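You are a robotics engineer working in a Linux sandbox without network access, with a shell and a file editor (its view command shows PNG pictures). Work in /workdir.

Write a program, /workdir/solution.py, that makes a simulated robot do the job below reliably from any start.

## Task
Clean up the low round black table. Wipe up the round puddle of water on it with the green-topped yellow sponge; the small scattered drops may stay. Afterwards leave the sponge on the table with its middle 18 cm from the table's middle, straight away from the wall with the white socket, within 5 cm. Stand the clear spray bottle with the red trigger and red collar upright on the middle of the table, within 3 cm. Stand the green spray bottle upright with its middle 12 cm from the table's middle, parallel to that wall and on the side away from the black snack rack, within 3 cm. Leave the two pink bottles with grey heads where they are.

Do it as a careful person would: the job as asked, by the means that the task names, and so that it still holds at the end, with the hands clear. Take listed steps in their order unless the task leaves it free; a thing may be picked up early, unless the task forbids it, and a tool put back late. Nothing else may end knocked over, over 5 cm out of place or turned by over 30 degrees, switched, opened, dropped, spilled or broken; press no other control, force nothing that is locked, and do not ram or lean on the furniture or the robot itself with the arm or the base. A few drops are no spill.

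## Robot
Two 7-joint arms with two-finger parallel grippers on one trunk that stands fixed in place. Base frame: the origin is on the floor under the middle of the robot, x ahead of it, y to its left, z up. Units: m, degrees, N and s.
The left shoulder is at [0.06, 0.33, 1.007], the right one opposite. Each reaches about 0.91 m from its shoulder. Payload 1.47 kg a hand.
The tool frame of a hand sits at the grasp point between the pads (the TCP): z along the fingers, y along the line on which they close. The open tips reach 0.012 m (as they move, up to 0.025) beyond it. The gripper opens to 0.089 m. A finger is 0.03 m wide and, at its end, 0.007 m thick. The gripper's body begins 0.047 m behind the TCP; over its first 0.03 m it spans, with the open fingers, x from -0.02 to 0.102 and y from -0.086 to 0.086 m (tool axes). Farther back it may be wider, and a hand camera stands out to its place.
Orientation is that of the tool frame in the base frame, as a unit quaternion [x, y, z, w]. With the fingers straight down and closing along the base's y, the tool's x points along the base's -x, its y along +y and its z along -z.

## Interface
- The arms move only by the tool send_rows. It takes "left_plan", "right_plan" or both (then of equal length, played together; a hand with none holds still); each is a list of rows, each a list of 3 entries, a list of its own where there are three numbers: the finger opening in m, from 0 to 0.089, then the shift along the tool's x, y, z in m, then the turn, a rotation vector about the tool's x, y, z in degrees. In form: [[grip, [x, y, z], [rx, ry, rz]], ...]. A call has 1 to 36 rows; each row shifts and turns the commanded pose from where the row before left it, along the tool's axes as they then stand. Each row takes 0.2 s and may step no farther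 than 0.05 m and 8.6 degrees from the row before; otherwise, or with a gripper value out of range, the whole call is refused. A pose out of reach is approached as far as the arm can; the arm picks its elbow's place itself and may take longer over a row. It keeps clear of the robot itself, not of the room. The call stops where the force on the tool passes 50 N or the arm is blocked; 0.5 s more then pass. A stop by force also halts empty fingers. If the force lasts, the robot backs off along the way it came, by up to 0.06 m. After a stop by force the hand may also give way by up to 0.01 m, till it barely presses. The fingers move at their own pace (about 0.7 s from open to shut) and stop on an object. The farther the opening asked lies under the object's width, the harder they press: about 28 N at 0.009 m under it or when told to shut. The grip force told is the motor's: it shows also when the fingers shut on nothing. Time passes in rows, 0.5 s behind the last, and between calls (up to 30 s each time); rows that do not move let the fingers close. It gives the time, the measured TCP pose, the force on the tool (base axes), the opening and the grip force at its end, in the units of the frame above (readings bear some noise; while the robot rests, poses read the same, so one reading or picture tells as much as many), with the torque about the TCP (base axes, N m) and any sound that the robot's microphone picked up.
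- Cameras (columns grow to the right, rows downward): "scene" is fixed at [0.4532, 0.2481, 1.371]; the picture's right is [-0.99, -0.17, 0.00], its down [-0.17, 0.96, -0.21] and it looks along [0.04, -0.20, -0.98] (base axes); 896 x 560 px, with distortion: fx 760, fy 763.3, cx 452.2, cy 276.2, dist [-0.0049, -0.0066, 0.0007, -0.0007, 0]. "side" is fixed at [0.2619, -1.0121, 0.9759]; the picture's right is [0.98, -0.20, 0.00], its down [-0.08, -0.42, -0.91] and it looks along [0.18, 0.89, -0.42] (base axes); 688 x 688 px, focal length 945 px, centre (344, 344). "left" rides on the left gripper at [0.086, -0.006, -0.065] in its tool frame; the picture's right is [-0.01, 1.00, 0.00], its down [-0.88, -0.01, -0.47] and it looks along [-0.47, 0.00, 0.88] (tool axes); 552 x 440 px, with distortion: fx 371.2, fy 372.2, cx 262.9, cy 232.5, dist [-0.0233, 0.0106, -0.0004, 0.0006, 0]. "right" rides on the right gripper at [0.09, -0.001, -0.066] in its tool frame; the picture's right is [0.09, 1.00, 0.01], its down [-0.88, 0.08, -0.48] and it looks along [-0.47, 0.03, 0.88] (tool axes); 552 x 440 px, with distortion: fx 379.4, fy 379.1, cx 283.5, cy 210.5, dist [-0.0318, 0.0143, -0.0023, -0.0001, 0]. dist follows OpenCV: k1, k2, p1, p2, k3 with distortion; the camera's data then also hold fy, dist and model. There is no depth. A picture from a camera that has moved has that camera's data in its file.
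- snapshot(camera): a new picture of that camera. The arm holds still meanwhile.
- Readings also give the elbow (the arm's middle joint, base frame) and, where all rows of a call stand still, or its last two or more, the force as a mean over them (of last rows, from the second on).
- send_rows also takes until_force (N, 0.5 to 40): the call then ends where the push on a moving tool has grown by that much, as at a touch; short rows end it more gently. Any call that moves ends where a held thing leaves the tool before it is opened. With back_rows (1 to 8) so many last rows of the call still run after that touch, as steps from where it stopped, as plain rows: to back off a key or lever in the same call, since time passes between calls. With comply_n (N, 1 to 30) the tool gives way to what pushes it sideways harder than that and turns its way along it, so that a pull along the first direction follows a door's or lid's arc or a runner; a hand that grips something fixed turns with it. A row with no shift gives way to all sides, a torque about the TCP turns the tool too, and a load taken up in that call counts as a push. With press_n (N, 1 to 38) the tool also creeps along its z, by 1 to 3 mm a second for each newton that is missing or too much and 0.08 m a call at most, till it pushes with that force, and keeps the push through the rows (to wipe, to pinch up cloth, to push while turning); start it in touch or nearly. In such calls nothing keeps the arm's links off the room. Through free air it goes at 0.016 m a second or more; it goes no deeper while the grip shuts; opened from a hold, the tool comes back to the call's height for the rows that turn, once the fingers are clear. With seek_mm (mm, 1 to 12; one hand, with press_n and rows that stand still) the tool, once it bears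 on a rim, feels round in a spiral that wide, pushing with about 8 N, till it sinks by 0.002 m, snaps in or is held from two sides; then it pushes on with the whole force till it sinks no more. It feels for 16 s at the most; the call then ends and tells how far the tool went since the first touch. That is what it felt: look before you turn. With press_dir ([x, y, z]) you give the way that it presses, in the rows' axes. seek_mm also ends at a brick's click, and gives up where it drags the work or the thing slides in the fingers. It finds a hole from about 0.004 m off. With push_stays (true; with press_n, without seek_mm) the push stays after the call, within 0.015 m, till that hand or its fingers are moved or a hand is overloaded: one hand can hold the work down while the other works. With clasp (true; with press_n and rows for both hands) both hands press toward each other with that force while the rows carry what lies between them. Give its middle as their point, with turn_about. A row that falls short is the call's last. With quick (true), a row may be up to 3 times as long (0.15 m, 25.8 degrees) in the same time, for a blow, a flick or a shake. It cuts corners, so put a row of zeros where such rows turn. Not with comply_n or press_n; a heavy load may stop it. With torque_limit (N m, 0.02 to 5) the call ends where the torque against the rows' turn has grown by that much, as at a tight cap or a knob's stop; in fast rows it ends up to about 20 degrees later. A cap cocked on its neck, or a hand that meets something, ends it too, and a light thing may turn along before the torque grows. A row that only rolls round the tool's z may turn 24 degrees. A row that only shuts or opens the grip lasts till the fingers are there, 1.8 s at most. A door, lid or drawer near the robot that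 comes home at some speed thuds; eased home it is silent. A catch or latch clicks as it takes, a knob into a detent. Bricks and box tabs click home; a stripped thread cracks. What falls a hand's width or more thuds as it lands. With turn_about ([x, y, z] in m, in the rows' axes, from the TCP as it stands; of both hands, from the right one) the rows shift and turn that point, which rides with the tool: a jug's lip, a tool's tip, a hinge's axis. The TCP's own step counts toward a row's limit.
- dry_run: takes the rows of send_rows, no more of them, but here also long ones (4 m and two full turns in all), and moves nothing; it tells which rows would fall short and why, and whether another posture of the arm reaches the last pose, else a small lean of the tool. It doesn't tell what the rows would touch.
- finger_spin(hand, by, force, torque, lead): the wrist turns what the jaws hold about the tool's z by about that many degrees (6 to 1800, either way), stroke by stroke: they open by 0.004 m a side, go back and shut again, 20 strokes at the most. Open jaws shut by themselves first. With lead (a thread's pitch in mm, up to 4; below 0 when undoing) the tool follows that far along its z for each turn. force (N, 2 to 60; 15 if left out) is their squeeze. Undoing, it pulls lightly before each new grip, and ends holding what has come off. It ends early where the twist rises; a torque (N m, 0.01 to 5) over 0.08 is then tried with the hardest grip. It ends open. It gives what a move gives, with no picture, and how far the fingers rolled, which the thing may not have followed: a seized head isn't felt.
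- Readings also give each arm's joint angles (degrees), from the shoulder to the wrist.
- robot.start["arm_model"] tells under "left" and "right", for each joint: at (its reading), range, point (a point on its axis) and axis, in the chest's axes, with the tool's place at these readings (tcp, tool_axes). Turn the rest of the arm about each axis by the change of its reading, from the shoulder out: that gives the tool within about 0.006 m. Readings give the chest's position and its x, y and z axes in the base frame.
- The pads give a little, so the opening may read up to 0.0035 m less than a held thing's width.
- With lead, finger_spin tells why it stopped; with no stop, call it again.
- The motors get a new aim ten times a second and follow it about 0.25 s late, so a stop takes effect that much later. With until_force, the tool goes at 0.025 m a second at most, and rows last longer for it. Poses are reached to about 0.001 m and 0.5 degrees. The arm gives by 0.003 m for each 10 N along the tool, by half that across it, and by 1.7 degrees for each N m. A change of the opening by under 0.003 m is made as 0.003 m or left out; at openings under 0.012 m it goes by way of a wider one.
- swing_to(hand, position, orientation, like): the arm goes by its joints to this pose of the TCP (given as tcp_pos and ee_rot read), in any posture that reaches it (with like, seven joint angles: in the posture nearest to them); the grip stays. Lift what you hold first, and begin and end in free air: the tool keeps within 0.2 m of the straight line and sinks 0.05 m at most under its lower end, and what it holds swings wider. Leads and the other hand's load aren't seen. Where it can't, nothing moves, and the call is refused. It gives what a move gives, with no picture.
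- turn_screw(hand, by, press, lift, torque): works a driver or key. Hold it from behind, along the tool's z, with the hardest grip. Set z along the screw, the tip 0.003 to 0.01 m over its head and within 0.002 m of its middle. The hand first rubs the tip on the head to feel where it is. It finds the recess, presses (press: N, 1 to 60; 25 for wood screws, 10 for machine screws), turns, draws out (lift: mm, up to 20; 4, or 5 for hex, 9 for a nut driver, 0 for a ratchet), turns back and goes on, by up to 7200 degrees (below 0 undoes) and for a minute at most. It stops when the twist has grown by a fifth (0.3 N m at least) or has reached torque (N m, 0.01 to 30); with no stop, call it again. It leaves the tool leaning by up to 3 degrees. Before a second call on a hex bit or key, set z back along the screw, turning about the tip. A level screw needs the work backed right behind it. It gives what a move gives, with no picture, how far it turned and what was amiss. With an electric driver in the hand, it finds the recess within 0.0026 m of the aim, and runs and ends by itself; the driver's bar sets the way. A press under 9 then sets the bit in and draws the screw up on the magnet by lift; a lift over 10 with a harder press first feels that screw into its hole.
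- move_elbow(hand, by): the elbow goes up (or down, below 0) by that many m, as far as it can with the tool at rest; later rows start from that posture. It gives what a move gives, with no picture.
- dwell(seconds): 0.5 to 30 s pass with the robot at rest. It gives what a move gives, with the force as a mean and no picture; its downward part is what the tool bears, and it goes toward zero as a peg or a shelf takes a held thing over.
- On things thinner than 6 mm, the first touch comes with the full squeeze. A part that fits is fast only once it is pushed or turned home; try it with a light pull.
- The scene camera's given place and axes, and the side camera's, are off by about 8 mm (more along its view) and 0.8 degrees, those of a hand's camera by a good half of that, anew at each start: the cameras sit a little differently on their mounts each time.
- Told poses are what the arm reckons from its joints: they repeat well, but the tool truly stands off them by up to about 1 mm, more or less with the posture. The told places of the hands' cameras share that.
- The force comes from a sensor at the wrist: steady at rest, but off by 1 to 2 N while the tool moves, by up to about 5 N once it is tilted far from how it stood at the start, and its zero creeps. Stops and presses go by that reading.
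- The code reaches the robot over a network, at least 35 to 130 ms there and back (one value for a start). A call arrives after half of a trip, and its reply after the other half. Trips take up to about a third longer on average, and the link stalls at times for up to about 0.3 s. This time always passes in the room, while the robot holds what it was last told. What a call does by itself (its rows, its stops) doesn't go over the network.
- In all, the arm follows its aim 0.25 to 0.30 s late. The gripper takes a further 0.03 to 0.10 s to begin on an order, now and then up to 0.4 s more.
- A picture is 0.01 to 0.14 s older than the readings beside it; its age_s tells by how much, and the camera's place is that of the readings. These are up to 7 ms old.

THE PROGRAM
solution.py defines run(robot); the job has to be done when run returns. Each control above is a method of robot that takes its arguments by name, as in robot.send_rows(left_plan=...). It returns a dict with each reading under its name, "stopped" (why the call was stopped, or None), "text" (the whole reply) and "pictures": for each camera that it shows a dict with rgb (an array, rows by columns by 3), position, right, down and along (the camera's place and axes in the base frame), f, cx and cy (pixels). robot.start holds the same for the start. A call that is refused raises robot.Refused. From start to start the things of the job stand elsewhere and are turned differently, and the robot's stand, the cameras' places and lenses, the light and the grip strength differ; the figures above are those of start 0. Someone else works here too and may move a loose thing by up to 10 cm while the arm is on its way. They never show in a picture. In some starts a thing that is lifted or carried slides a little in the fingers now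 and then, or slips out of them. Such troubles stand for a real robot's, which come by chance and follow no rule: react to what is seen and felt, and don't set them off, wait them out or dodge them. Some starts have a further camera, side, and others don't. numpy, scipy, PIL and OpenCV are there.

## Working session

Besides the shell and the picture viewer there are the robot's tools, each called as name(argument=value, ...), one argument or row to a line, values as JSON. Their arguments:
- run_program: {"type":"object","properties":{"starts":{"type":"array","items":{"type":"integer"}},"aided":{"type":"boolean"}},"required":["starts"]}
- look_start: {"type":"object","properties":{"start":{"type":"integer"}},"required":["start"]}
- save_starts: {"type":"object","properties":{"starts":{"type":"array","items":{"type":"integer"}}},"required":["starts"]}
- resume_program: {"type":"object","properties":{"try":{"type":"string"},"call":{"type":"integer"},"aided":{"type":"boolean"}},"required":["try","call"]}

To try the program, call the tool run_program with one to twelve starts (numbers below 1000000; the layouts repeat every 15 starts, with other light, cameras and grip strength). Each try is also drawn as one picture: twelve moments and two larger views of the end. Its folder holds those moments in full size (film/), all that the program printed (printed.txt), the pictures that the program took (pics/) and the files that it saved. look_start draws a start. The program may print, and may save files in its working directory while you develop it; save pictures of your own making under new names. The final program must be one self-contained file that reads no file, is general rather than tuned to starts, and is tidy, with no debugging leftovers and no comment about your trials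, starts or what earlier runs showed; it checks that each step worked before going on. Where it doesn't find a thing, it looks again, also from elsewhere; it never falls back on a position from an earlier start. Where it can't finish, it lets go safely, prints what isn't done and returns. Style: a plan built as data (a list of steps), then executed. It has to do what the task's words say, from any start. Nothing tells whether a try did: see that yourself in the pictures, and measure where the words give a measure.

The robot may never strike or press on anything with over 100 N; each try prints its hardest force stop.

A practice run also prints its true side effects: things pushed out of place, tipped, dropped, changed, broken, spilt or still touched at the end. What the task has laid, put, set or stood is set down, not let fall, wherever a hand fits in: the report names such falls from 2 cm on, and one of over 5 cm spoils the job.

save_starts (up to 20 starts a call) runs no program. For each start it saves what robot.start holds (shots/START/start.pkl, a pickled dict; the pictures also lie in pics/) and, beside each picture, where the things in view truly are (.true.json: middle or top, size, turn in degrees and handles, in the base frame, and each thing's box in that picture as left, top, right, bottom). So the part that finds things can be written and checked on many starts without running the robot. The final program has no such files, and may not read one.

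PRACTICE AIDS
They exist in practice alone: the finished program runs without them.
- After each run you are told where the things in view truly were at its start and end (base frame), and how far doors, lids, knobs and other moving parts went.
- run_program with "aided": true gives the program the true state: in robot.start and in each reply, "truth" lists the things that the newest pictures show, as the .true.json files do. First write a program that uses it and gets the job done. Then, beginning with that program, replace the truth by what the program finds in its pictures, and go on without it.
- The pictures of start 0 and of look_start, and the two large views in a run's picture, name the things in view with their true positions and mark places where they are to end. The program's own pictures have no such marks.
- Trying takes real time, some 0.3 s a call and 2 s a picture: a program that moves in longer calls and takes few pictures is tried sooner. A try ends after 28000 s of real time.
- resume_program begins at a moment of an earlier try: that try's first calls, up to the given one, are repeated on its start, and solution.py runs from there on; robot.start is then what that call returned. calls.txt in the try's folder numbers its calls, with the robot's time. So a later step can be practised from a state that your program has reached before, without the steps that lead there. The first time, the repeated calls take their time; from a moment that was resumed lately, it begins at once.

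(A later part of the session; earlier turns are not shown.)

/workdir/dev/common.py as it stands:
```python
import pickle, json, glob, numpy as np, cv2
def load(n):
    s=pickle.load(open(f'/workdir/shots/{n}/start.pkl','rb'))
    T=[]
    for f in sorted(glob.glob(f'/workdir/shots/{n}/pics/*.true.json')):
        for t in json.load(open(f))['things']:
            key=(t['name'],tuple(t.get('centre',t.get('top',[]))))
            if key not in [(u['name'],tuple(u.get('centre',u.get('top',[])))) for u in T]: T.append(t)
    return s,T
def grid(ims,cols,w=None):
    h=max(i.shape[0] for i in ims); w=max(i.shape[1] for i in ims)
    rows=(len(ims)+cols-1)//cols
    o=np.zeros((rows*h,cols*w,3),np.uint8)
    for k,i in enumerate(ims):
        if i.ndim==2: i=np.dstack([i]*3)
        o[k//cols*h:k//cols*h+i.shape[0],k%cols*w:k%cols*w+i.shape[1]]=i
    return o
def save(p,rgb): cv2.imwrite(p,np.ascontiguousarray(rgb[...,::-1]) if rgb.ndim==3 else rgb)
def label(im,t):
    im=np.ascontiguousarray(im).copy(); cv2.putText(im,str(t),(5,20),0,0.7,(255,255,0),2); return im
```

View /workdir/dev/scene0.png

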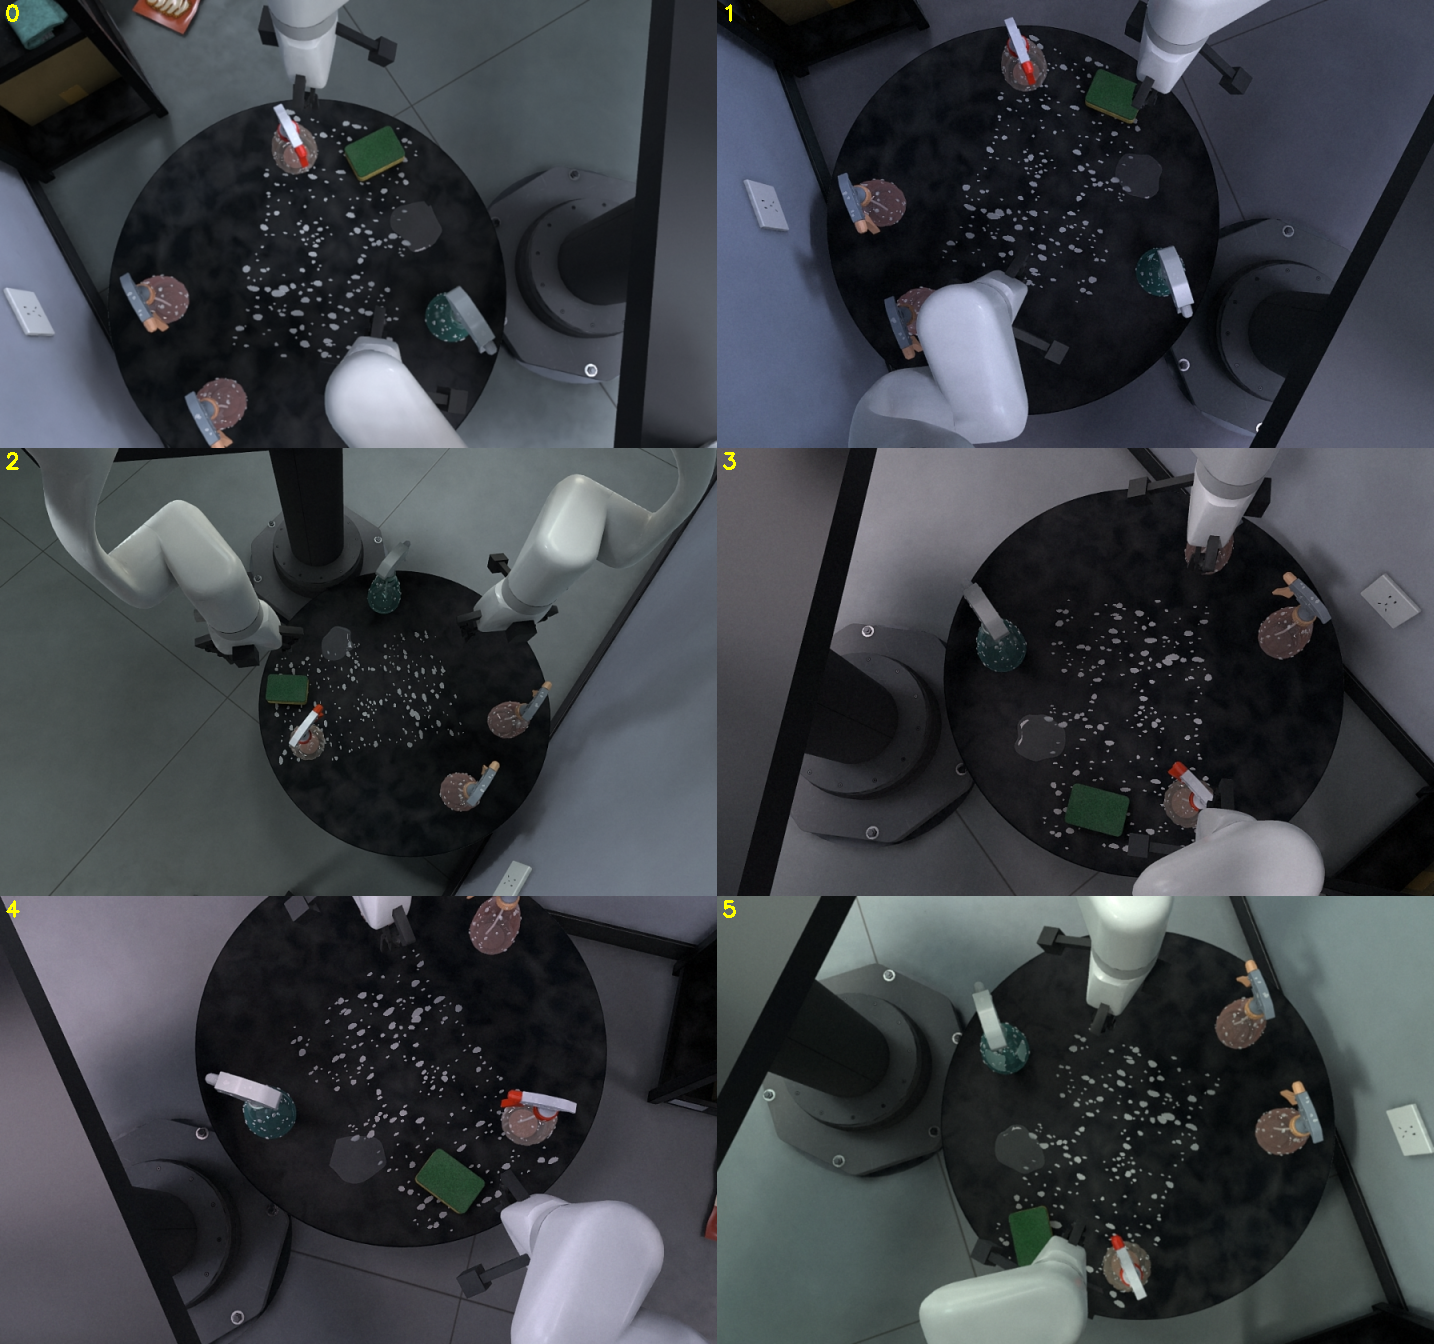

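View /workdir/dev/scene6.png

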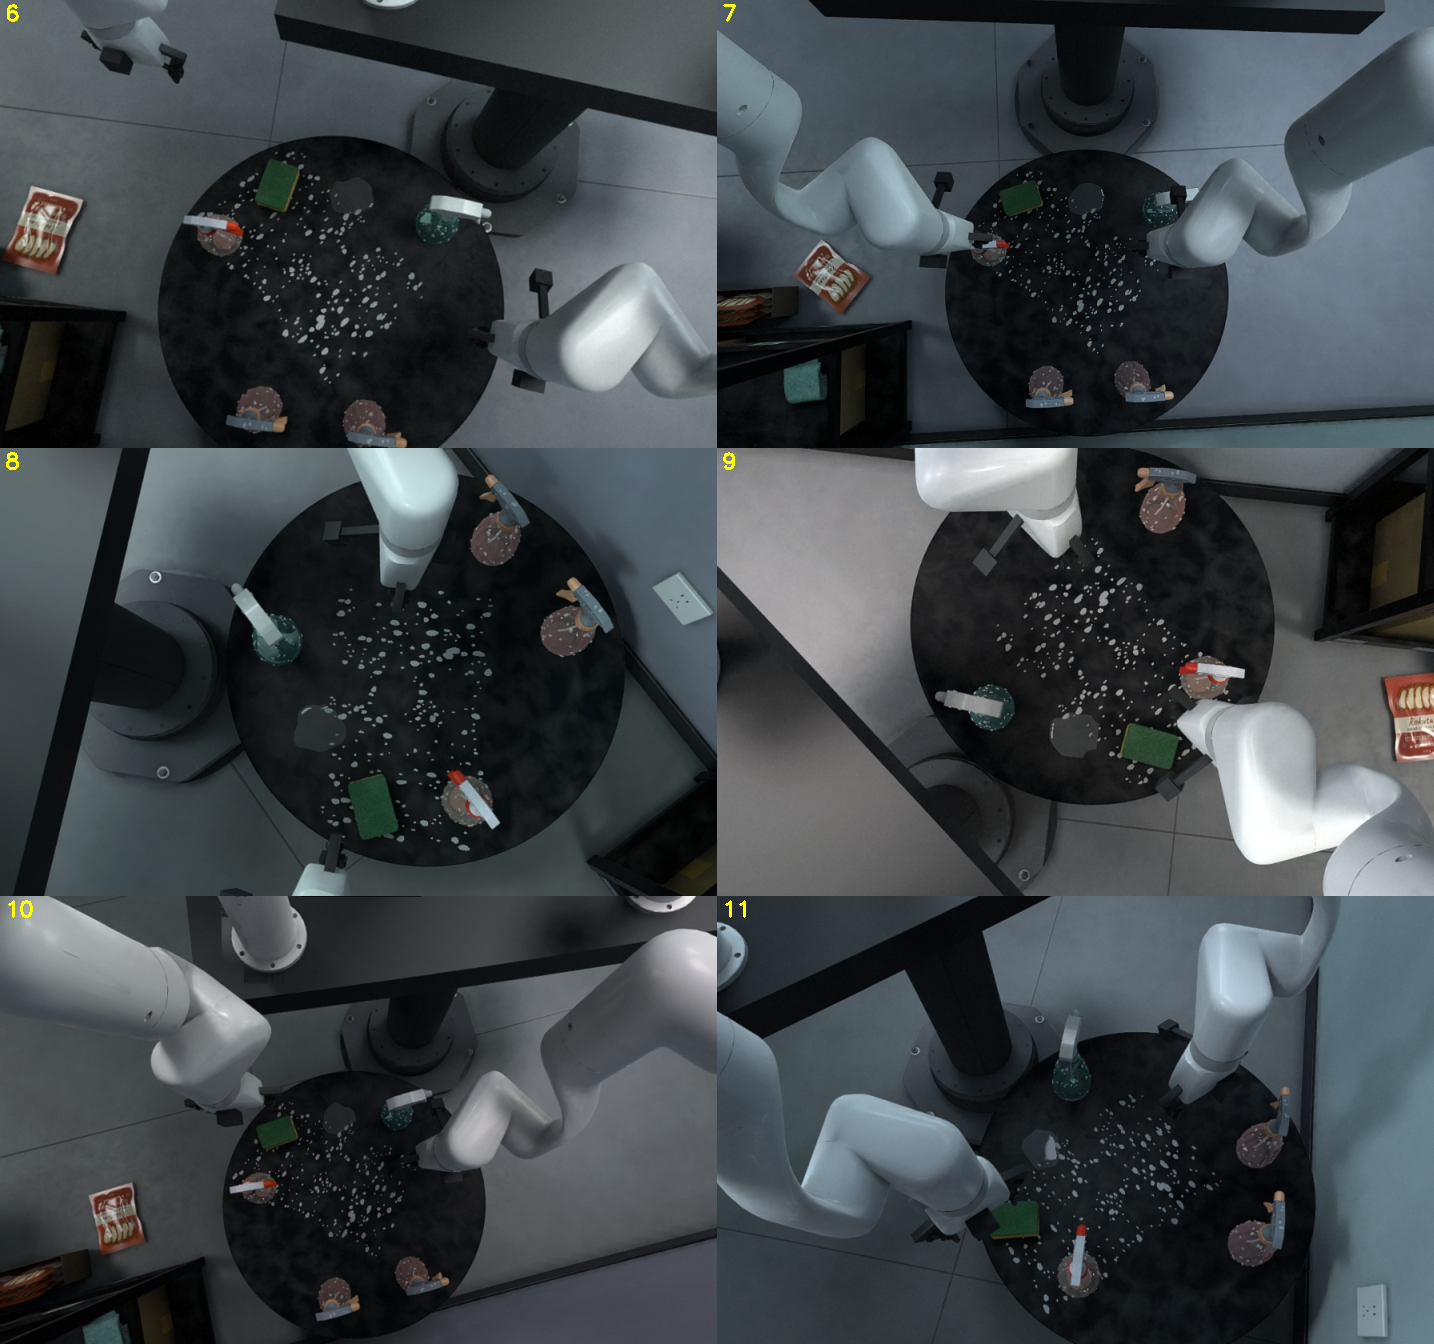

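View /workdir/dev/scene12.png

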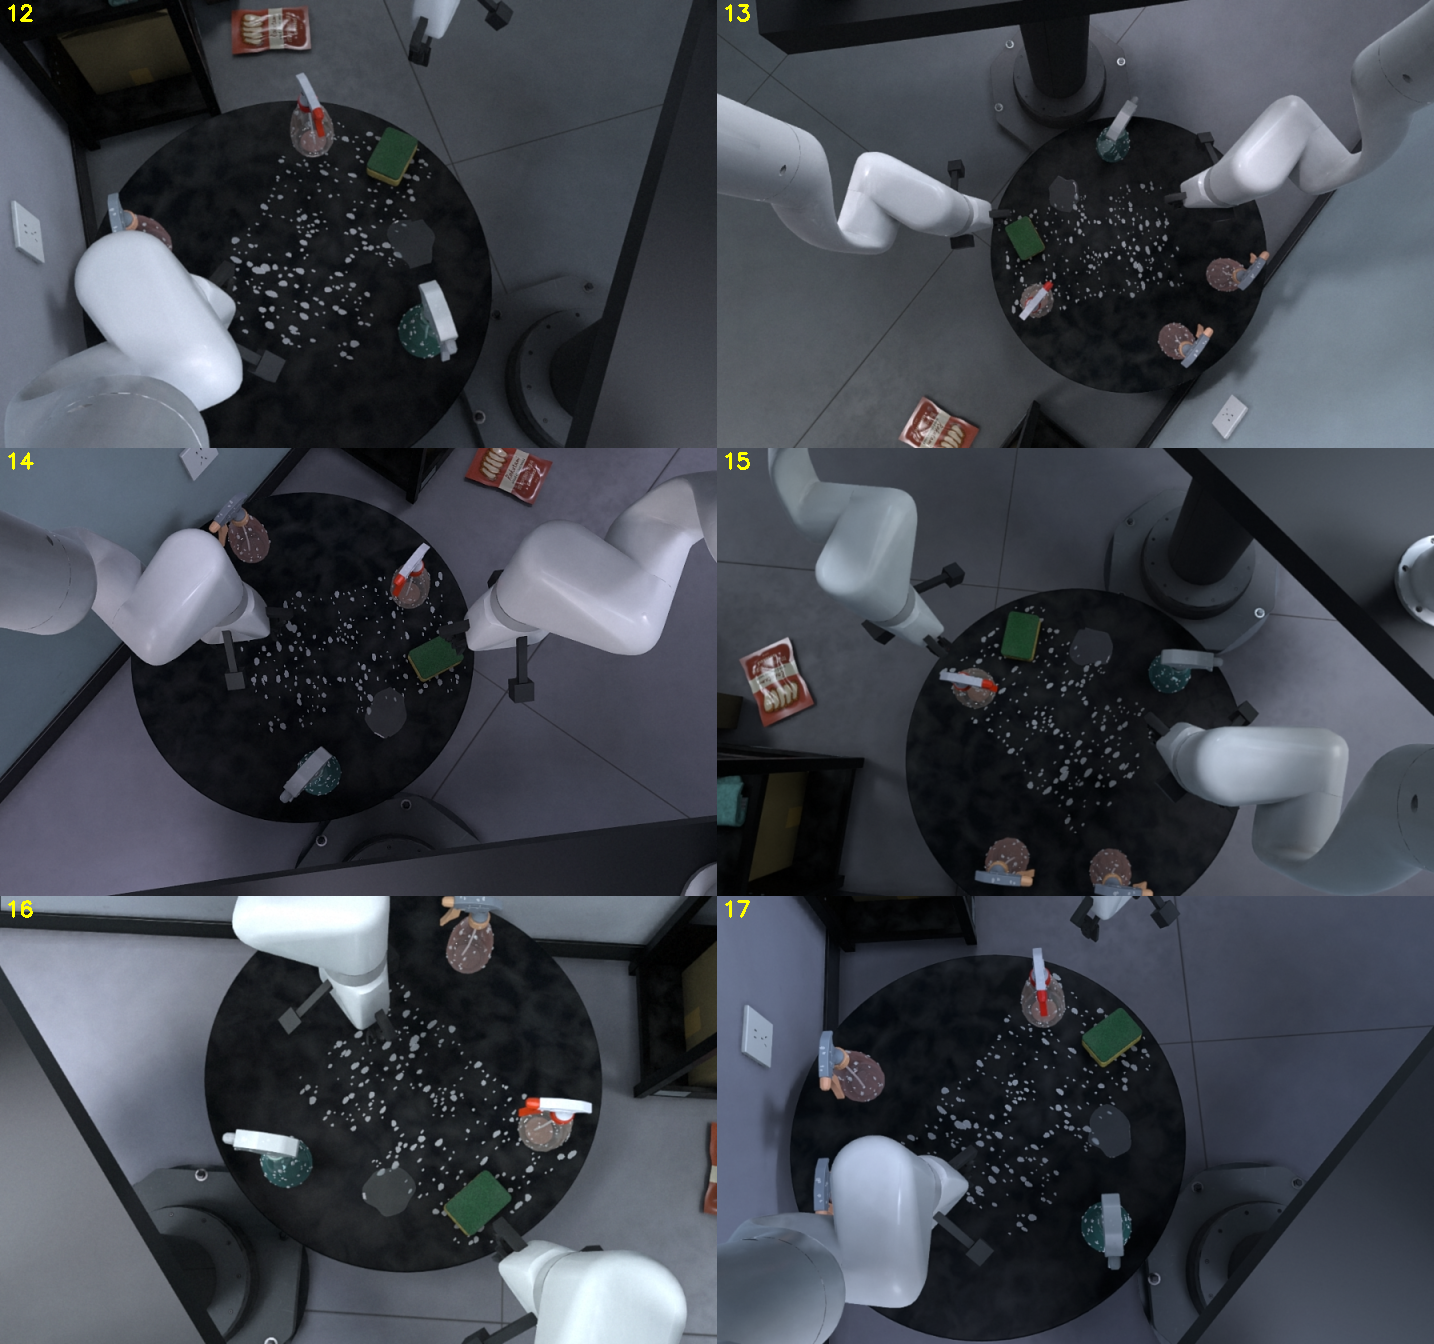

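```bash
cd /workdir/dev; python3 -c "
from common import *
save('side.png',grid([label(cv2.resize(load(n)[0]['pictures']['side']['rgb'],None,fx=.5,fy=.5,interpolation=cv2.INTER_AREA),n) for n in range(0,12)],4))
save('hands.png',grid([label(cv2.resize(load(n)[0]['pictures'][c]['rgb'],None,fx=.65,fy=.65,interpolation=cv2.INTER_AREA),f'{n}{c}') for n in (1,2,3,6,7,10,12,13) for c in ('left','right')],4))
for n in range(20):
    s,T=load(n)
    p=s['pictures']
    print(n,p['side']['position'],p['side']['f'],p['left']['f'],p['left']['rgb'].shape,np.round(p['left']['position']-s['left_tcp_pos'],3),p['left']['along'], s['left_joint angles'], s['right_joint angles'])
    print('    ',[t['corners'] for t in T if t['name']=='sponge'])
"
```

```text
0 [ 0.2619 -1.0121  0.9759] 945.1 371.2 (440, 552, 3) [-0.085 -0.007  0.066] [ 4.735e-01 -1.000e-04 -8.808e-01] [-16.0, 42.5, 12.3, 134.0, -63.4, 9.3, -123.9] [3.6, 59.3, 20.6, 96.3, -35.8, 31.1, -133.9]
     [[[0.505, -0.044, 0.303], [0.434, -0.098, 0.317], [0.47, -0.146, 0.303], [0.541, -0.091, 0.303]]]
1 [ 0.5715 -0.7892  0.7872] 634.3 374.8 (440, 552, 3) [-0.092 -0.004  0.063] [ 0.4876  0.0608 -0.8709] [0.2, 60.8, 9.8, 112.6, -51.1, 11.1, -124.4] [-2.9, 52.7, 12.6, 122.0, -59.9, 11.6, -115.8]
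     [[[0.568, -0.169, 0.294], [0.479, -0.179, 0.32], [0.486, -0.238, 0.294], [0.575, -0.228, 0.294]]]
2 [ 1.0711 -0.5034  0.7413] 945.1 354.8 (440, 552, 3) [-0.093  0.002  0.067] [ 0.5281  0.0273 -0.8488] [-22.4, 54.9, 18.7, 116.7, -57.7, 18.1, -135.0] [12.1, 52.5, 9.7, 112.8, -27.0, 16.9, -135.7]
     [[[0.551, -0.07, 0.297], [0.492, -0.06, 0.311], [0.477, -0.148, 0.323], [0.536, -0.158, 0.297]]]
3 [0.1529 0.9265 0.687 ] 761.0 425.1 (440, 552, 3) [-0.094 -0.006  0.066] [ 0.4873 -0.0151 -0.8731] [-16.3, 59.4, 22.4, 104.2, -47.8, 26.3, -139.8] [-3.1, 74.0, 23.3, 81.3, -43.1, 33.7, -138.5]
     [[[0.535, -0.093, 0.296], [0.446, -0.081, 0.296], [0.439, -0.14, 0.31], [0.528, -0.152, 0.322]]]
4 [ 0.2652 -1.1181  0.7804] 945.1 395.4 (440, 552, 3) [-0.088 -0.006  0.062] [ 0.5036  0.0437 -0.8628] [-2.5, 52.9, 17.2, 110.5, -38.3, 22.4, -135.6] [-12.6, 60.2, 14.0, 111.1, -52.7, 15.3, -133.8]
     [[[0.52, -0.11, 0.322], [0.466, -0.136, 0.296], [0.505, -0.217, 0.296], [0.559, -0.191, 0.31]]]
5 [ 0.5877 -0.7957  0.7493] 617.1 370.1 (440, 552, 3) [-0.085  0.003  0.062] [ 0.4687  0.0179 -0.8832] [-4.6, 52.6, 13.5, 120.0, -52.9, 13.4, -124.2] [-1.0, 66.4, 15.7, 98.1, -42.2, 21.6, -134.5]
     [[[0.503, -0.113, 0.317], [0.455, -0.148, 0.304], [0.508, -0.221, 0.304], [0.556, -0.185, 0.304]]]
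6 [-0.3961 -0.6684  0.6683] 605.7 439.4 (440, 552, 3) [-0.091 -0.002  0.066] [ 0.5398 -0.0463 -0.8405] [31.8, 63.4, 6.5, 92.5, -13.9, 24.9, -132.7] [-71.5, 56.9, 0.1, 127.6, 1.3, -4.5, 107.3]
     [[[0.342, -0.458, 0.308], [0.253, -0.45, 0.322], [0.247, -0.51, 0.308], [0.336, -0.518, 0.308]]]
7 [ 0.5756 -0.8854  0.6523] 572.5 368.8 (440, 552, 3) [-0.084 -0.003  0.065] [ 0.5479  0.0267 -0.8361] [4.6, 61.4, 10.6, 106.0, -35.9, 16.0, -135.4] [-10.1, 56.4, 16.2, 112.1, -47.6, 18.3, -134.8]
     [[[0.451, -0.186, 0.3], [0.419, -0.102, 0.3], [0.363, -0.124, 0.3], [0.395, -0.207, 0.314]]]
8 [-0.0556 -0.6515  0.6374] 799.7 423.2 (440, 552, 3) [-0.084 -0.005  0.064] [ 0.505  -0.0612 -0.8609] [0.3, 62.0, 11.4, 112.3, -59.3, 11.8, -115.5] [-12.5, 43.3, 13.4, 131.1, -55.0, 11.2, -128.2]
     [[[0.511, -0.121, 0.298], [0.457, -0.146, 0.298], [0.494, -0.227, 0.324], [0.549, -0.202, 0.298]]]
9 [ 0.1047 -0.7544  0.7049] 717.6 390.3 (440, 552, 3) [-0.091 -0.002  0.062] [ 0.5577 -0.0201 -0.8298] [4.5, 46.6, 9.8, 121.7, -30.8, 14.0, -138.6] [3.0, 55.6, 10.3, 118.4, -53.0, 10.7, -118.6]
     [[[0.427, -0.11, 0.296], [0.375, -0.141, 0.296], [0.421, -0.218, 0.309], [0.473, -0.187, 0.296]]]
10 [-0.226  -0.8076  0.69  ] 619.5 402.2 (440, 552, 3) [-0.085  0.001  0.062] [ 0.5207  0.0378 -0.853 ] [39.4, 67.9, 5.2, 91.1, -13.1, 21.7, -126.3] [-30.3, 37.7, 12.1, 158.3, 25.9, -17.0, 134.4]
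     [[[0.362, -0.479, 0.3], [0.342, -0.392, 0.3], [0.284, -0.405, 0.3], [0.303, -0.492, 0.326]]]
11 [ 0.3614 -0.7741  0.7685] 686.3 446.3 (440, 552, 3) [-0.091 -0.005  0.065] [ 0.4812 -0.0276 -0.8762] [-3.2, 63.6, 14.0, 104.8, -46.3, 17.4, -131.9] [-3.6, 56.1, 14.6, 112.6, -45.5, 17.1, -131.2]
     [[[0.543, -0.14, 0.302], [0.492, -0.11, 0.302], [0.446, -0.187, 0.316], [0.498, -0.218, 0.302]]]
12 [-0.1896 -0.5283  0.6131] 800.0 405.3 (440, 552, 3) [-0.088  0.005  0.062] [ 0.4842 -0.0665 -0.8724] [-23.9, 55.7, 27.3, 110.3, -54.0, 27.9, -137.2] [-12.2, 51.5, 11.1, 122.4, -53.0, 10.9, -132.8]
     [[[0.536, -0.15, 0.334], [0.476, -0.148, 0.308], [0.473, -0.238, 0.308], [0.533, -0.24, 0.322]]]
13 [ 0.955  -0.6172  0.8117] 630.9 384.7 (440, 552, 3) [-0.092 -0.007  0.063] [ 0.5053 -0.0308 -0.8624] [-8.9, 59.2, 13.6, 115.5, -62.8, 13.1, -119.5] [-7.3, 60.7, 12.1, 115.9, -69.7, 11.2, -111.9]
     [[[0.535, -0.107, 0.308], [0.451, -0.138, 0.322], [0.472, -0.194, 0.308], [0.556, -0.163, 0.308]]]
14 [-0.0928 -0.5929  0.6801] 845.5 399.5 (440, 552, 3) [-0.084  0.005  0.061] [ 0.5667 -0.0212 -0.8237] [-1.6, 58.5, 11.9, 112.8, -48.1, 13.6, -128.1] [4.1, 40.2, 11.9, 133.2, -47.0, 10.5, -120.2]
     [[[0.505, -0.085, 0.312], [0.448, -0.105, 0.298], [0.48, -0.19, 0.298], [0.536, -0.169, 0.298]]]
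15 [ 0.3999 -0.7632  0.667 ] 615.2 427.0 (440, 552, 3) [-0.087 -0.003  0.062] [ 0.4569 -0.0689 -0.8869] [-17.0, 43.8, 13.6, 132.2, -63.0, 10.5, -124.5] [-1.4, 71.8, 20.2, 86.0, -41.3, 29.9, -137.5]
     [[[0.505, -0.044, 0.303], [0.434, -0.098, 0.317], [0.47, -0.146, 0.303], [0.541, -0.091, 0.303]]]
16 [ 0.9437 -0.6561  0.787 ] 644.4 446.9 (440, 552, 3) [-0.087 -0.     0.061] [ 5.017e-01 -2.000e-04 -8.651e-01] [15.1, 62.8, 7.3, 106.1, -30.2, 13.0, -132.0] [-20.7, 41.1, 15.2, 133.1, -55.6, 12.0, -134.0]
     [[[0.568, -0.169, 0.294], [0.479, -0.179, 0.32], [0.486, -0.238, 0.294], [0.575, -0.228, 0.294]]]
17 [ 0.578  -0.7555  0.6778] 608.9 408.0 (440, 552, 3) [-0.085 -0.004  0.067] [ 0.4835  0.0592 -0.8734] [-15.5, 60.2, 10.1, 116.1, -65.7, 9.6, -125.2] [-6.4, 73.1, 21.0, 87.4, -46.0, 28.6, -137.7]
     [[[0.551, -0.07, 0.297], [0.492, -0.06, 0.311], [0.477, -0.148, 0.323], [0.536, -0.158, 0.297]]]
18 [ 0.1148 -0.7178  0.6664] 728.1 384.5 (440, 552, 3) [-0.09   0.     0.061] [ 0.5119  0.0256 -0.8587] [-23.7, 65.1, 26.6, 98.9, -54.5, 30.0, -141.2] [9.7, 60.9, 12.0, 113.3, -59.6, 12.2, -105.4]
     [[[0.535, -0.093, 0.296], [0.446, -0.081, 0.296], [0.439, -0.14, 0.31], [0.528, -0.152, 0.322]]]
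19 [ 0.6513 -0.7867  0.6736] 611.3 430.7 (440, 552, 3) [-0.087 -0.007  0.065] [ 0.4873  0.0408 -0.8722] [1.4, 59.9, 9.7, 113.6, -50.9, 10.8, -123.4] [2.9, 58.2, 11.0, 114.9, -52.2, 11.9, -119.6]
     [[[0.52, -0.11, 0.322], [0.466, -0.136, 0.296], [0.505, -0.217, 0.296], [0.559, -0.191, 0.31]]]
```

View /workdir/dev/side.png

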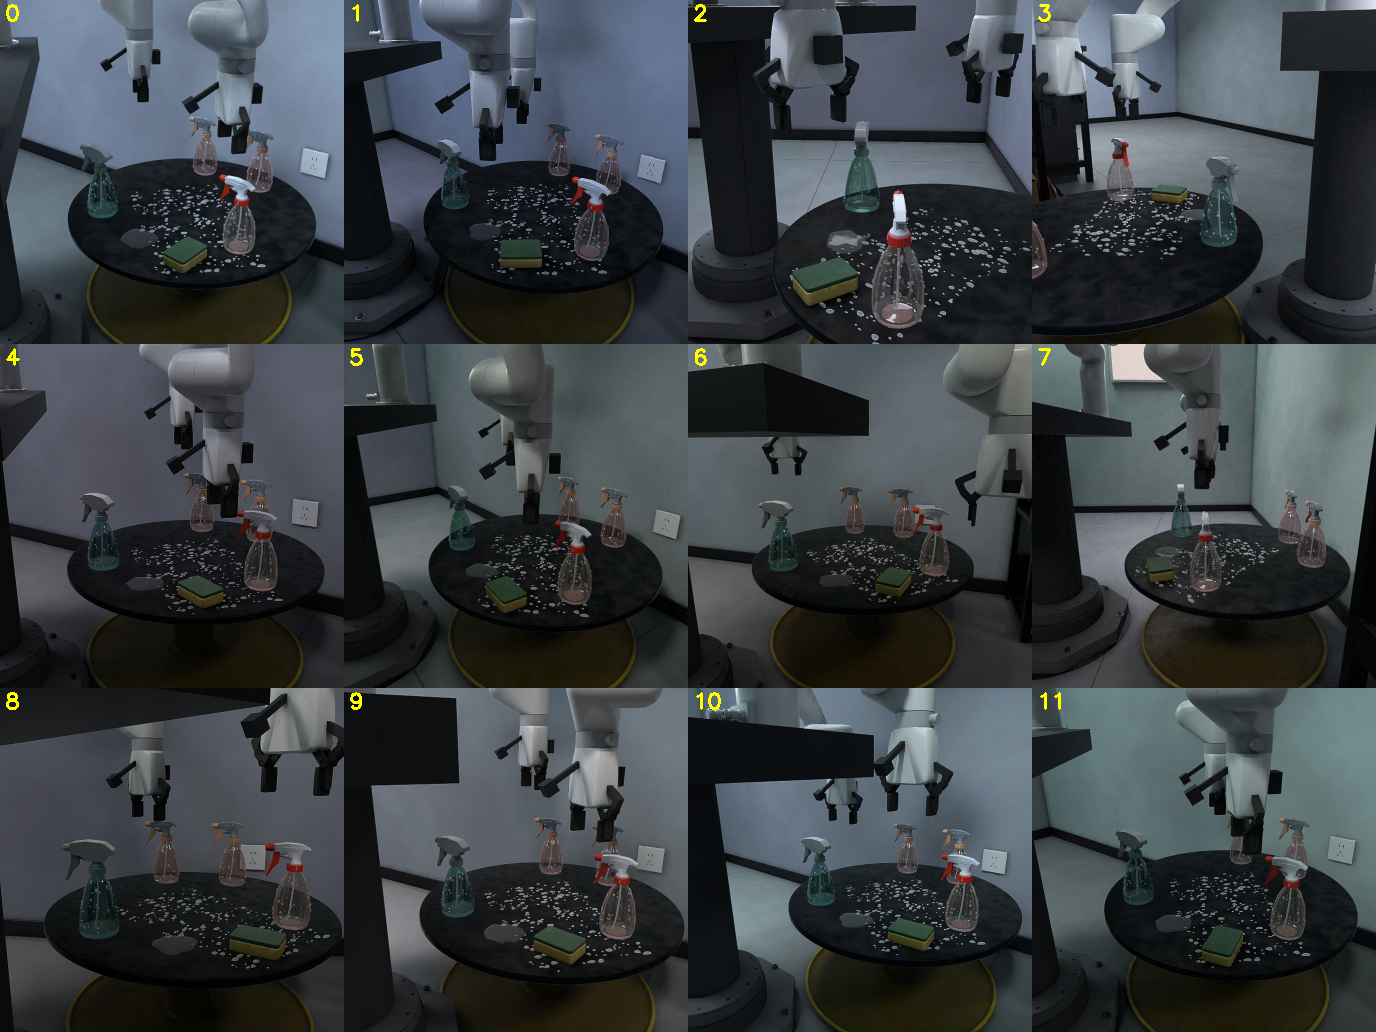

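View /workdir/dev/hands.png

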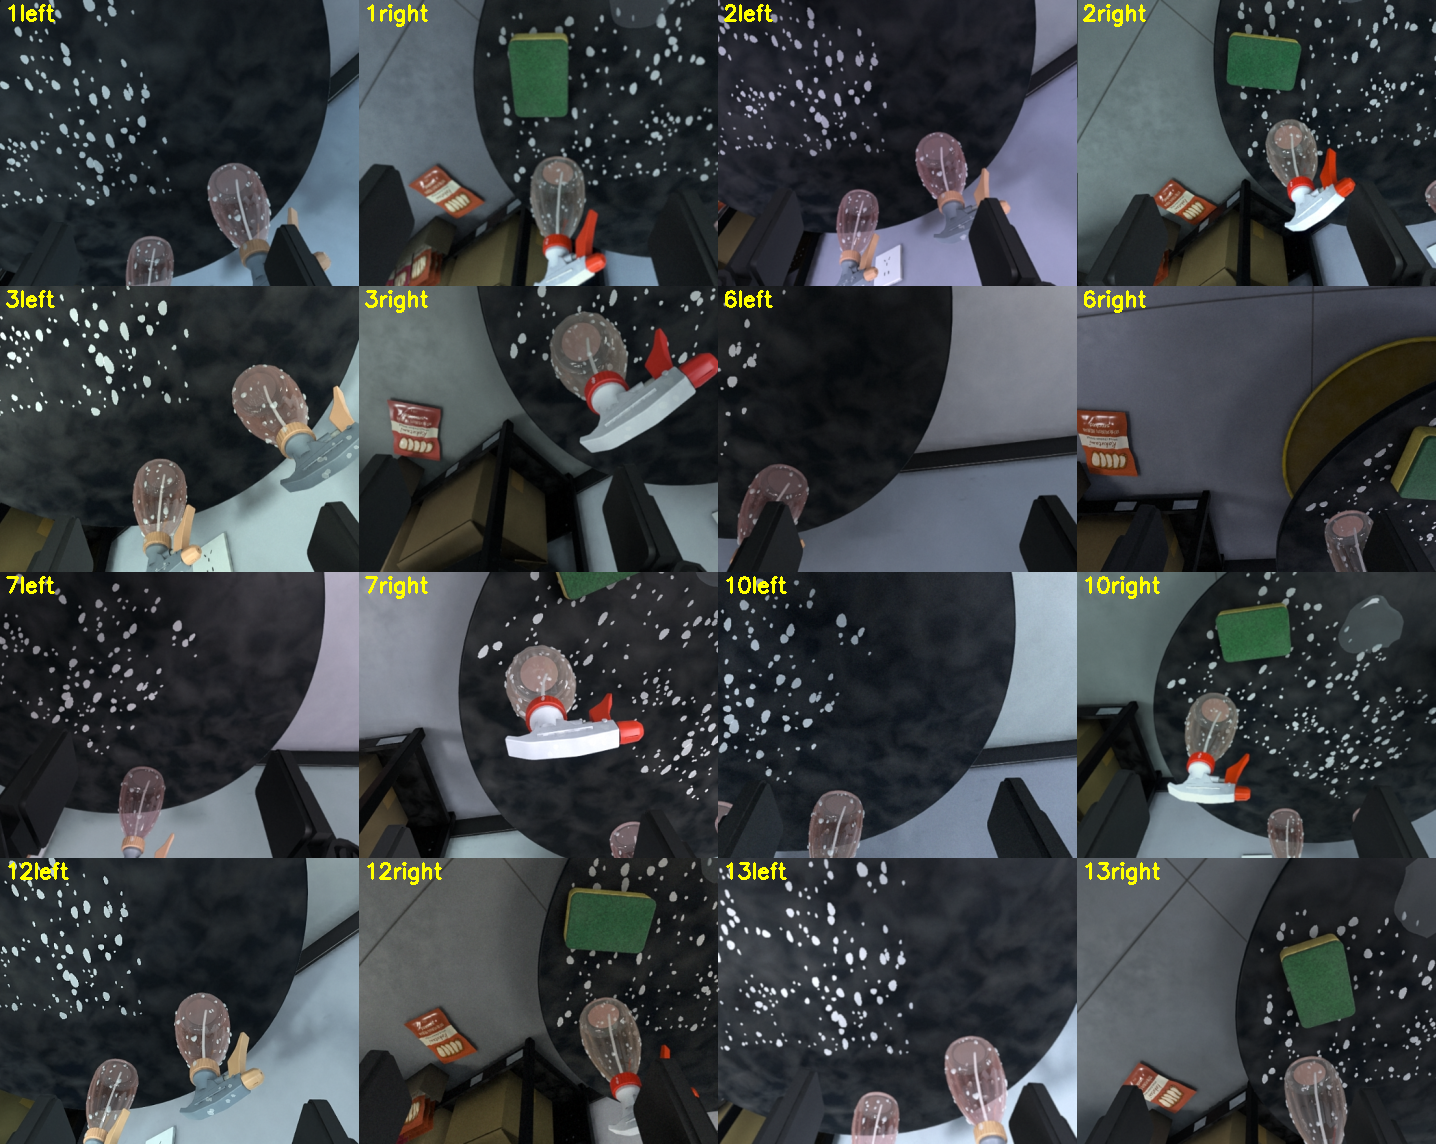

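```bash
cd /workdir; cat > dev/geo.py <<'E'
import numpy as np, cv2
from scipy.spatial.transform import Rotation as Rot
def proj(p,X):
    R=np.array([p['right'],p['down'],p['along']]); c=(np.asarray(X)-p['position'])@R.T
    x=c[...,0]/c[...,2]; y=c[...,1]/c[...,2]
    k1,k2,p1,p2,k3=p.get('dist',np.zeros(5)); r2=x*x+y*y; g=1+k1*r2+k2*r2*r2
    xd=x*g+2*p1*x*y+p2*(r2+2*x*x); yd=y*g+p1*(r2+2*y*y)+2*p2*x*y
    u=np.stack([p['f']*xd+p['cx'],p.get('fy',p['f'])*yd+p['cy']],-1)
    u[c[...,2]<0.01]=-1e4
    return u
def warp(p,X):
    u=proj(p,X).astype(np.float32); return cv2.remap(p['rgb'],u[...,0],u[...,1],cv2.INTER_LINEAR)
E
cd dev; python3 -c "
from common import *; from geo import *
ims=[]
for n in (0,2,6,7,10,13):
    s,T=load(n); t=[t for t in T if 'top' in t and t['name']=='round table'][0]
    a=np.radians(t['yaw']); ex=np.array([np.cos(a),np.sin(a),0]); ey=np.array([-np.sin(a),np.cos(a),0])
    gx,gy=np.meshgrid(np.arange(-1,1,.005),np.arange(1,-1,-.005))
    X=np.array(t['top'])*[1,1,0]+gx[...,None]*ex+gy[...,None]*ey
    im=np.clip(warp(s['pictures']['scene'],X)*1.6,0,255).astype(np.uint8)
    for k in range(0,400,20): im[k,:6]=255; im[:6,k]=255
    ims.append(label(im,n))
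save('floor.png',grid(ims,3))
"
cat > /workdir/solution.py <<'E'
import numpy as np, pickle, time
from scipy.spatial.transform import Rotation as Rot
def down(yaw): return Rot.from_euler('z',yaw,degrees=True)*Rot.from_quat([0,1,0,0])
def run(robot):
    S={'r':robot.start}; log=[]
    def pose(h): return np.array(S['r'][h+'_tcp_pos']),Rot.from_quat(S['r'][h+'_ee_rot'])
    def rows(p0,R0,p1,R1,g,step=.045,turn=8):
        rv=(R0.inv()*R1).as_rotvec(degrees=True); n=int(max(1,np.ceil(np.linalg.norm(p1-p0)/step),np.ceil(np.linalg.norm(rv)/turn)))
        return [[g,(R0*Rot.from_rotvec(rv*i/n,degrees=True)).inv().apply((p1-p0)/n).tolist(),(rv/n).tolist()] for i in range(n)]
    def move(h,p,R,g=.089,**k):
        rs=rows(*pose(h),np.array(p,float),R,g)
        S['r']=robot.send_rows(**{h+'_plan':rs},**k)
        print('move',h,np.round(p,3),'->',S['r'][h+'_tcp_pos'],S['r']['stopped'],S['r'][h+'_joint angles'],list(S['r']['pictures']))
    def snap(c):
        r=robot.snapshot(camera=c); log.append(r); return r
    T={t['name']:t for t in robot.start['truth']}
    print(list(T))
    c=np.array(T['round table']['top'])
    for h in ('left','right'):
        p,R=pose(h); move(h,[p[0],p[1],.66],R)
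    print(S['r']['text'])
    p,R=pose('right')
    r=robot.dry_run(right_plan=rows(p,R,c+[0,0,.17],R,.089,step=.15)); print({k:v for k,v in r.items() if k!='truth'})
    r=robot.dry_run(right_plan=rows(p,R,p+[0,0,-.05],R,.089,step=.15)); print({k:v for k,v in r.items() if k!='truth'})
    r=robot.dry_run(right_plan=[[.089,[0,0,0],[0,0,45]]]*8); print(r['text'])
    r=robot.dry_run(right_plan=[[.089,[0,0,0],[0,0,-45]]]*8); print(r['text'])
    r=robot.dry_run(right_plan=rows(p,R,np.array([.1,-.1,.5]),R,.089,step=.05)); print(r['text'])
    move('left',[.28,.58,.66],down(30))
    move('right',[.5,0.0,.66],down(0)); r=snap('right'); print({k:v for k,v in r.items() if k not in('truth','pictures')})
    move('right',[.5,0.05,.60],down(70)); snap('right')
    b=np.array(T['clear spray bottle']['centre']); yaw=T['clear spray bottle']['yaw']
    for a,d,z in ((yaw+90,.15,.56),(yaw+90,.06,.56),(yaw+90,0,.56),(yaw+45,0.02,.56),(yaw,.10,.56),(yaw,0,.62),(yaw,0,.54)):
        u=np.array([np.cos(np.radians(a)),np.sin(np.radians(a))])
        move('right',[*(b[:2]-d*u),z],down(a)*Rot.from_euler('y',-d*200,degrees=True)); snap('right')
    move('right',[.45,-.2,.66],down(0))
    move('right',[.28,-.58,.66],down(-30))
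    snap('scene'); snap('side')
    move('left',[.5,.2,.66],down(0)); snap('left')
    move('left',[.5,.15,.60],down(-80)); snap('left')
    b=np.array(T['green spray bottle']['centre']); yaw=T['green spray bottle']['yaw']
    for a,d,z in ((yaw,0,.62),(yaw,0,.55),(yaw-45,0.02,.57),(yaw-90,0,.57),(yaw-90,.06,.57),(yaw-90,.15,.56)):
        u=np.array([np.cos(np.radians(a)),np.sin(np.radians(a))])
        move('left',[*(b[:2]-d*u),z],down(a)*Rot.from_euler('y',-d*200,degrees=True)); snap('left')
    pickle.dump(log,open('log.pkl','wb'))
E
```

```text
(no output)
```

View /workdir/dev/floor.png

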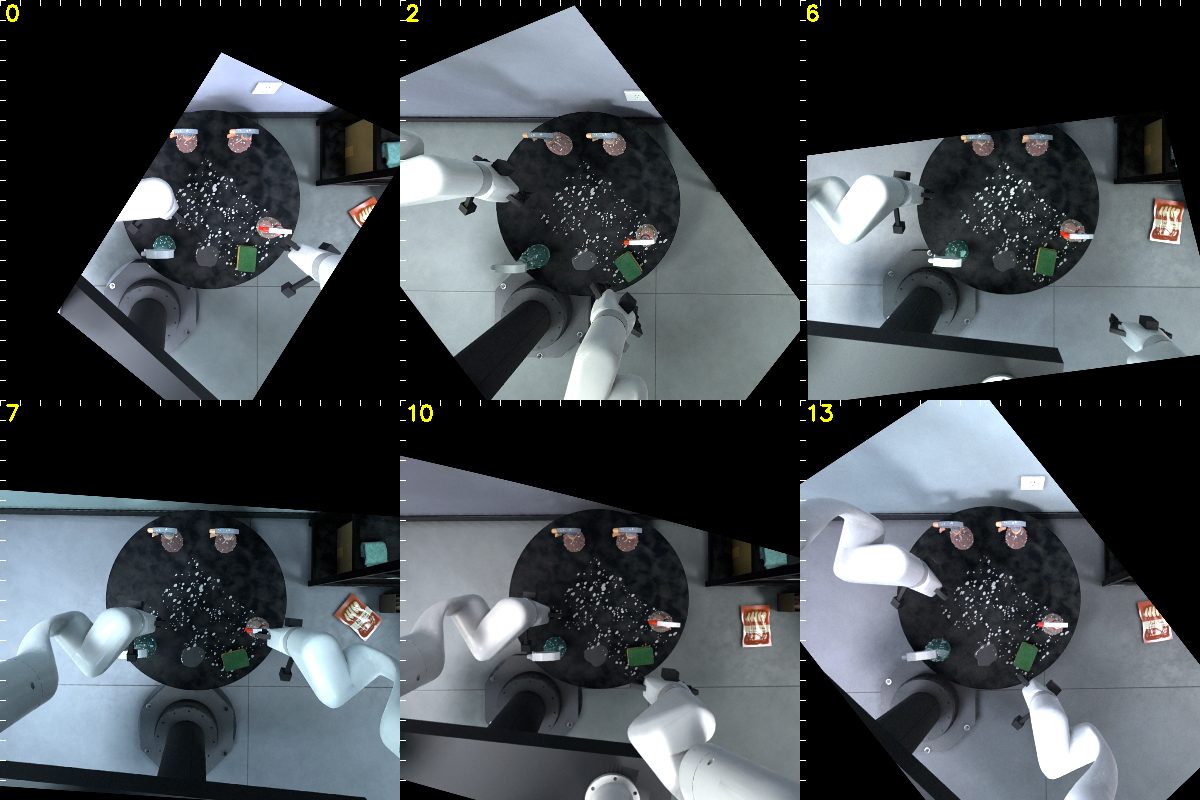

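run_program(
  starts=[0],
  aided=true,
)

```text
start 0: the program ran to its end; ended at 46 s after 46 calls; force stops 0; side effects: sponge was laid on the spill, not wiped over it; picture: runs/002_start0/film.png
truly, at the start (base frame, m): sponge middle [0.487, -0.095, 0.316]; round table top [0.563, 0.161, 0.3], turned -48.0 degrees; green spray bottle middle [0.31, 0.171, 0.371], turned -48.0 degrees; clear spray bottle middle [0.629, -0.07, 0.369], turned -53.0 degrees; clear bottle's nozzle middle [0.595, -0.026, 0.476], turned to 90.0 degrees (shut 0.0, open 90.0); red-collared spray head middle [0.624, -0.063, 0.398], turned -53.0 degrees; trigger middle [0.601, -0.034, 0.445], turned to -0.0 degrees (shut 0.0, open 20.0); hooded spray head middle [0.305, 0.177, 0.403], turned -48.0 degrees; green bottle's nozzle middle [0.27, 0.216, 0.483], turned to 90.0 degrees (shut 0.0, open 90.0); trigger middle [0.276, 0.209, 0.448], turned to -0.0 degrees (shut 0.0, open 20.0); pink bottle's nozzle middle [0.626, 0.418, 0.476], turned to 90.0 degrees (shut 0.0, open 90.0); pink-collared spray head middle [0.658, 0.383, 0.398], turned -48.0 degrees; trigger middle [0.633, 0.411, 0.445], turned to -0.0 degrees (shut 0.0, open 20.0); pink bottle's nozzle middle [0.761, 0.27, 0.476], turned to 90.0 degrees (shut 0.0, open 90.0); pink spray bottle middle [0.663, 0.377, 0.369], turned -48.0 degrees; trigger middle [0.767, 0.262, 0.445], turned to -0.0 degrees (shut 0.0, open 20.0)
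truly, at the end (base frame, m): sponge middle [0.487, -0.095, 0.316]; round table top [0.563, 0.161, 0.3], turned -48.0 degrees; green spray bottle middle [0.31, 0.171, 0.371], turned -48.0 degrees; clear spray bottle middle [0.629, -0.07, 0.369], turned -53.0 degrees; hooded spray head middle [0.305, 0.177, 0.403], turned -48.0 degrees; green bottle's nozzle middle [0.27, 0.216, 0.483], turned to 90.0 degrees (shut 0.0, open 90.0); trigger middle [0.276, 0.209, 0.448], turned to -0.0 degrees (shut 0.0, open 20.0); pink bottle's nozzle middle [0.626, 0.418, 0.476], turned to 90.0 degrees (shut 0.0, open 90.0); trigger middle [0.633, 0.411, 0.445], turned to -0.0 degrees (shut 0.0, open 20.0); pink-collared spray head middle [0.658, 0.383, 0.398], turned -48.0 degrees; pink spray bottle middle [0.663, 0.377, 0.369], turned -48.0 degrees; pink bottle's nozzle middle [0.761, 0.27, 0.476], turned to 90.0 degrees (shut 0.0, open 90.0); clear bottle's nozzle middle [0.595, -0.026, 0.476], turned to 90.0 degrees (shut 0.0, open 90.0); trigger middle [0.767, 0.262, 0.445], turned to -0.0 degrees (shut 0.0, open 20.0); trigger middle [0.601, -0.034, 0.445], turned to -0.0 degrees (shut 0.0, open 20.0); pink-collared spray head middle [0.792, 0.235, 0.398], turned -48.0 degrees
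truly, parts that move: clear bottle's nozzle turns from 0 (shut) to 90 (open) degrees: 90 at the start, 90 to 90 on the way, 90 at the end; trigger turns from 0 (shut) to 20 (open) degrees: -0 at the start, -0 to -0 on the way, -0 at the end; green bottle's nozzle turns from 0 (shut) to 90 (open) degrees: 90 at the start, 90 to 90 on the way, 90 at the end; trigger turns from 0 (shut) to 20 (open) degrees: -0 at the start, -0 to -0 on the way, -0 at the end; pink bottle's nozzle turns from 0 (shut) to 90 (open) degrees: 90 at the start, 90 to 90 on the way, 90 at the end; trigger turns from 0 (shut) to 20 (open) degrees: -0 at the start, -0 to -0 on the way, -0 at the end; pink bottle's nozzle turns from 0 (shut) to 90 (open) degrees: 90 at the start, 90 to 90 on the way, 90 at the end; trigger turns from 0 (shut) to 20 (open) degrees: -0 at the start, -0 to -0 on the way, -0 at the end
ast pose)
right hand would fall short: row 9, 10, 11 (row 9: the arm would meet the robot's body; short by 0.022 m and 0.0 degrees; no clear posture reaches the last pose from here)
move left [0.28 0.58 0.66] -> [0.2795, 0.5792, 0.6602] None [-70.3, 27.6, 10.7, 149.2, -53.5, 6.0, -157.7] []
move right [0.5  0.   0.66] -> [0.4999, -0.0014, 0.6588] None [13.0, 49.9, 24.2, 105.0, -35.3, 32.8, -120.0] []
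{'stopped': None, 'text': 'taken', 'taken': ''}
move right [0.5  0.05 0.6 ] -> [0.4998, 0.0512, 0.602] None [6.9, 70.8, 40.7, 88.9, -60.7, 45.2, -175.6] []
move right [ 0.509 -0.16   0.56 ] -> [0.5104, -0.1586, 0.5592] None [-31.6, 72.6, 37.0, 112.2, -153.1, 19.4, -88.0] []
move right [ 0.581 -0.106  0.56 ] -> [0.5805, -0.1088, 0.5597] None [-5.9, 68.3, 24.5, 97.3, -68.9, 17.1, -148.5] []
move right [ 0.629 -0.07   0.56 ] -> [0.6286, -0.0698, 0.5601] None [0.5, 79.5, 34.1, 71.4, -52.0, 44.4, -167.1] []
move right [ 0.609 -0.067  0.56 ] -> [0.61, -0.0677, 0.56] None [5.6, 72.5, 24.1, 81.2, -48.6, 33.5, -116.7] []
move right [0.569 0.01  0.56 ] -> [0.5683, 0.0102, 0.56] None [32.6, 71.9, 8.2, 75.1, -44.3, 41.6, -56.0] []
move right [ 0.629 -0.07   0.62 ] -> [0.6274, -0.0673, 0.6199] None [6.9, 66.0, 23.2, 79.6, -32.9, 41.3, -84.6] []
move right [ 0.629 -0.07   0.54 ] -> [0.6314, -0.0718, 0.5407] None [9.4, 78.5, 20.5, 69.1, -33.5, 38.2, -85.6] []
move right [ 0.45 -0.2   0.66] -> [0.4476, -0.1992, 0.6595] None [-17.8, 37.5, 28.6, 134.1, -56.2, 20.6, -119.6] []
move right [ 0.28 -0.58  0.66] -> [0.2807, -0.5796, 0.6607] None [-72.9, 28.0, 13.0, 148.7, -55.8, 7.0, -156.0] []
move left [0.5  0.2  0.66] -> [0.5018, 0.2012, 0.6591] None [-15.9, 41.6, 27.7, 124.4, -47.2, 25.0, -129.9] []
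move left [0.5  0.15 0.6 ] -> [0.5009, 0.1577, 0.6097] None [-36.0, 73.1, 55.5, 114.3, -86.9, 52.2, -175.7] []
move left [0.31  0.171 0.62 ] -> [0.3093, 0.1709, 0.6185] None [-45.8, 64.2, 53.5, 147.1, -107.1, 48.8, -128.7] []
move left [0.31  0.171 0.55 ] -> [0.309, 0.1709, 0.5499] None [-39.7, 74.6, 44.2, 138.3, -116.3, 49.0, -125.7] []
move left [0.311 0.191 0.57 ] -> [0.312, 0.1907, 0.5702] None [-38.2, 63.3, 38.2, 141.0, -117.1, 33.4, -169.6] []
move left [0.31  0.171 0.57 ] -> [0.3096, 0.1703, 0.5698] None [20.1, 49.0, 0.1, 131.3, -122.2, 0.1, -175.7] []
move left [0.355 0.211 0.57 ] -> [0.3546, 0.2107, 0.5704] None [11.4, 56.8, -5.2, 115.5, -137.4, -20.8, -171.4] []
move left [0.421 0.271 0.56 ] -> [0.4217, 0.2733, 0.5598] None [-0.6, 78.9, -8.0, 76.1, -147.8, -54.6, -167.4] []
```

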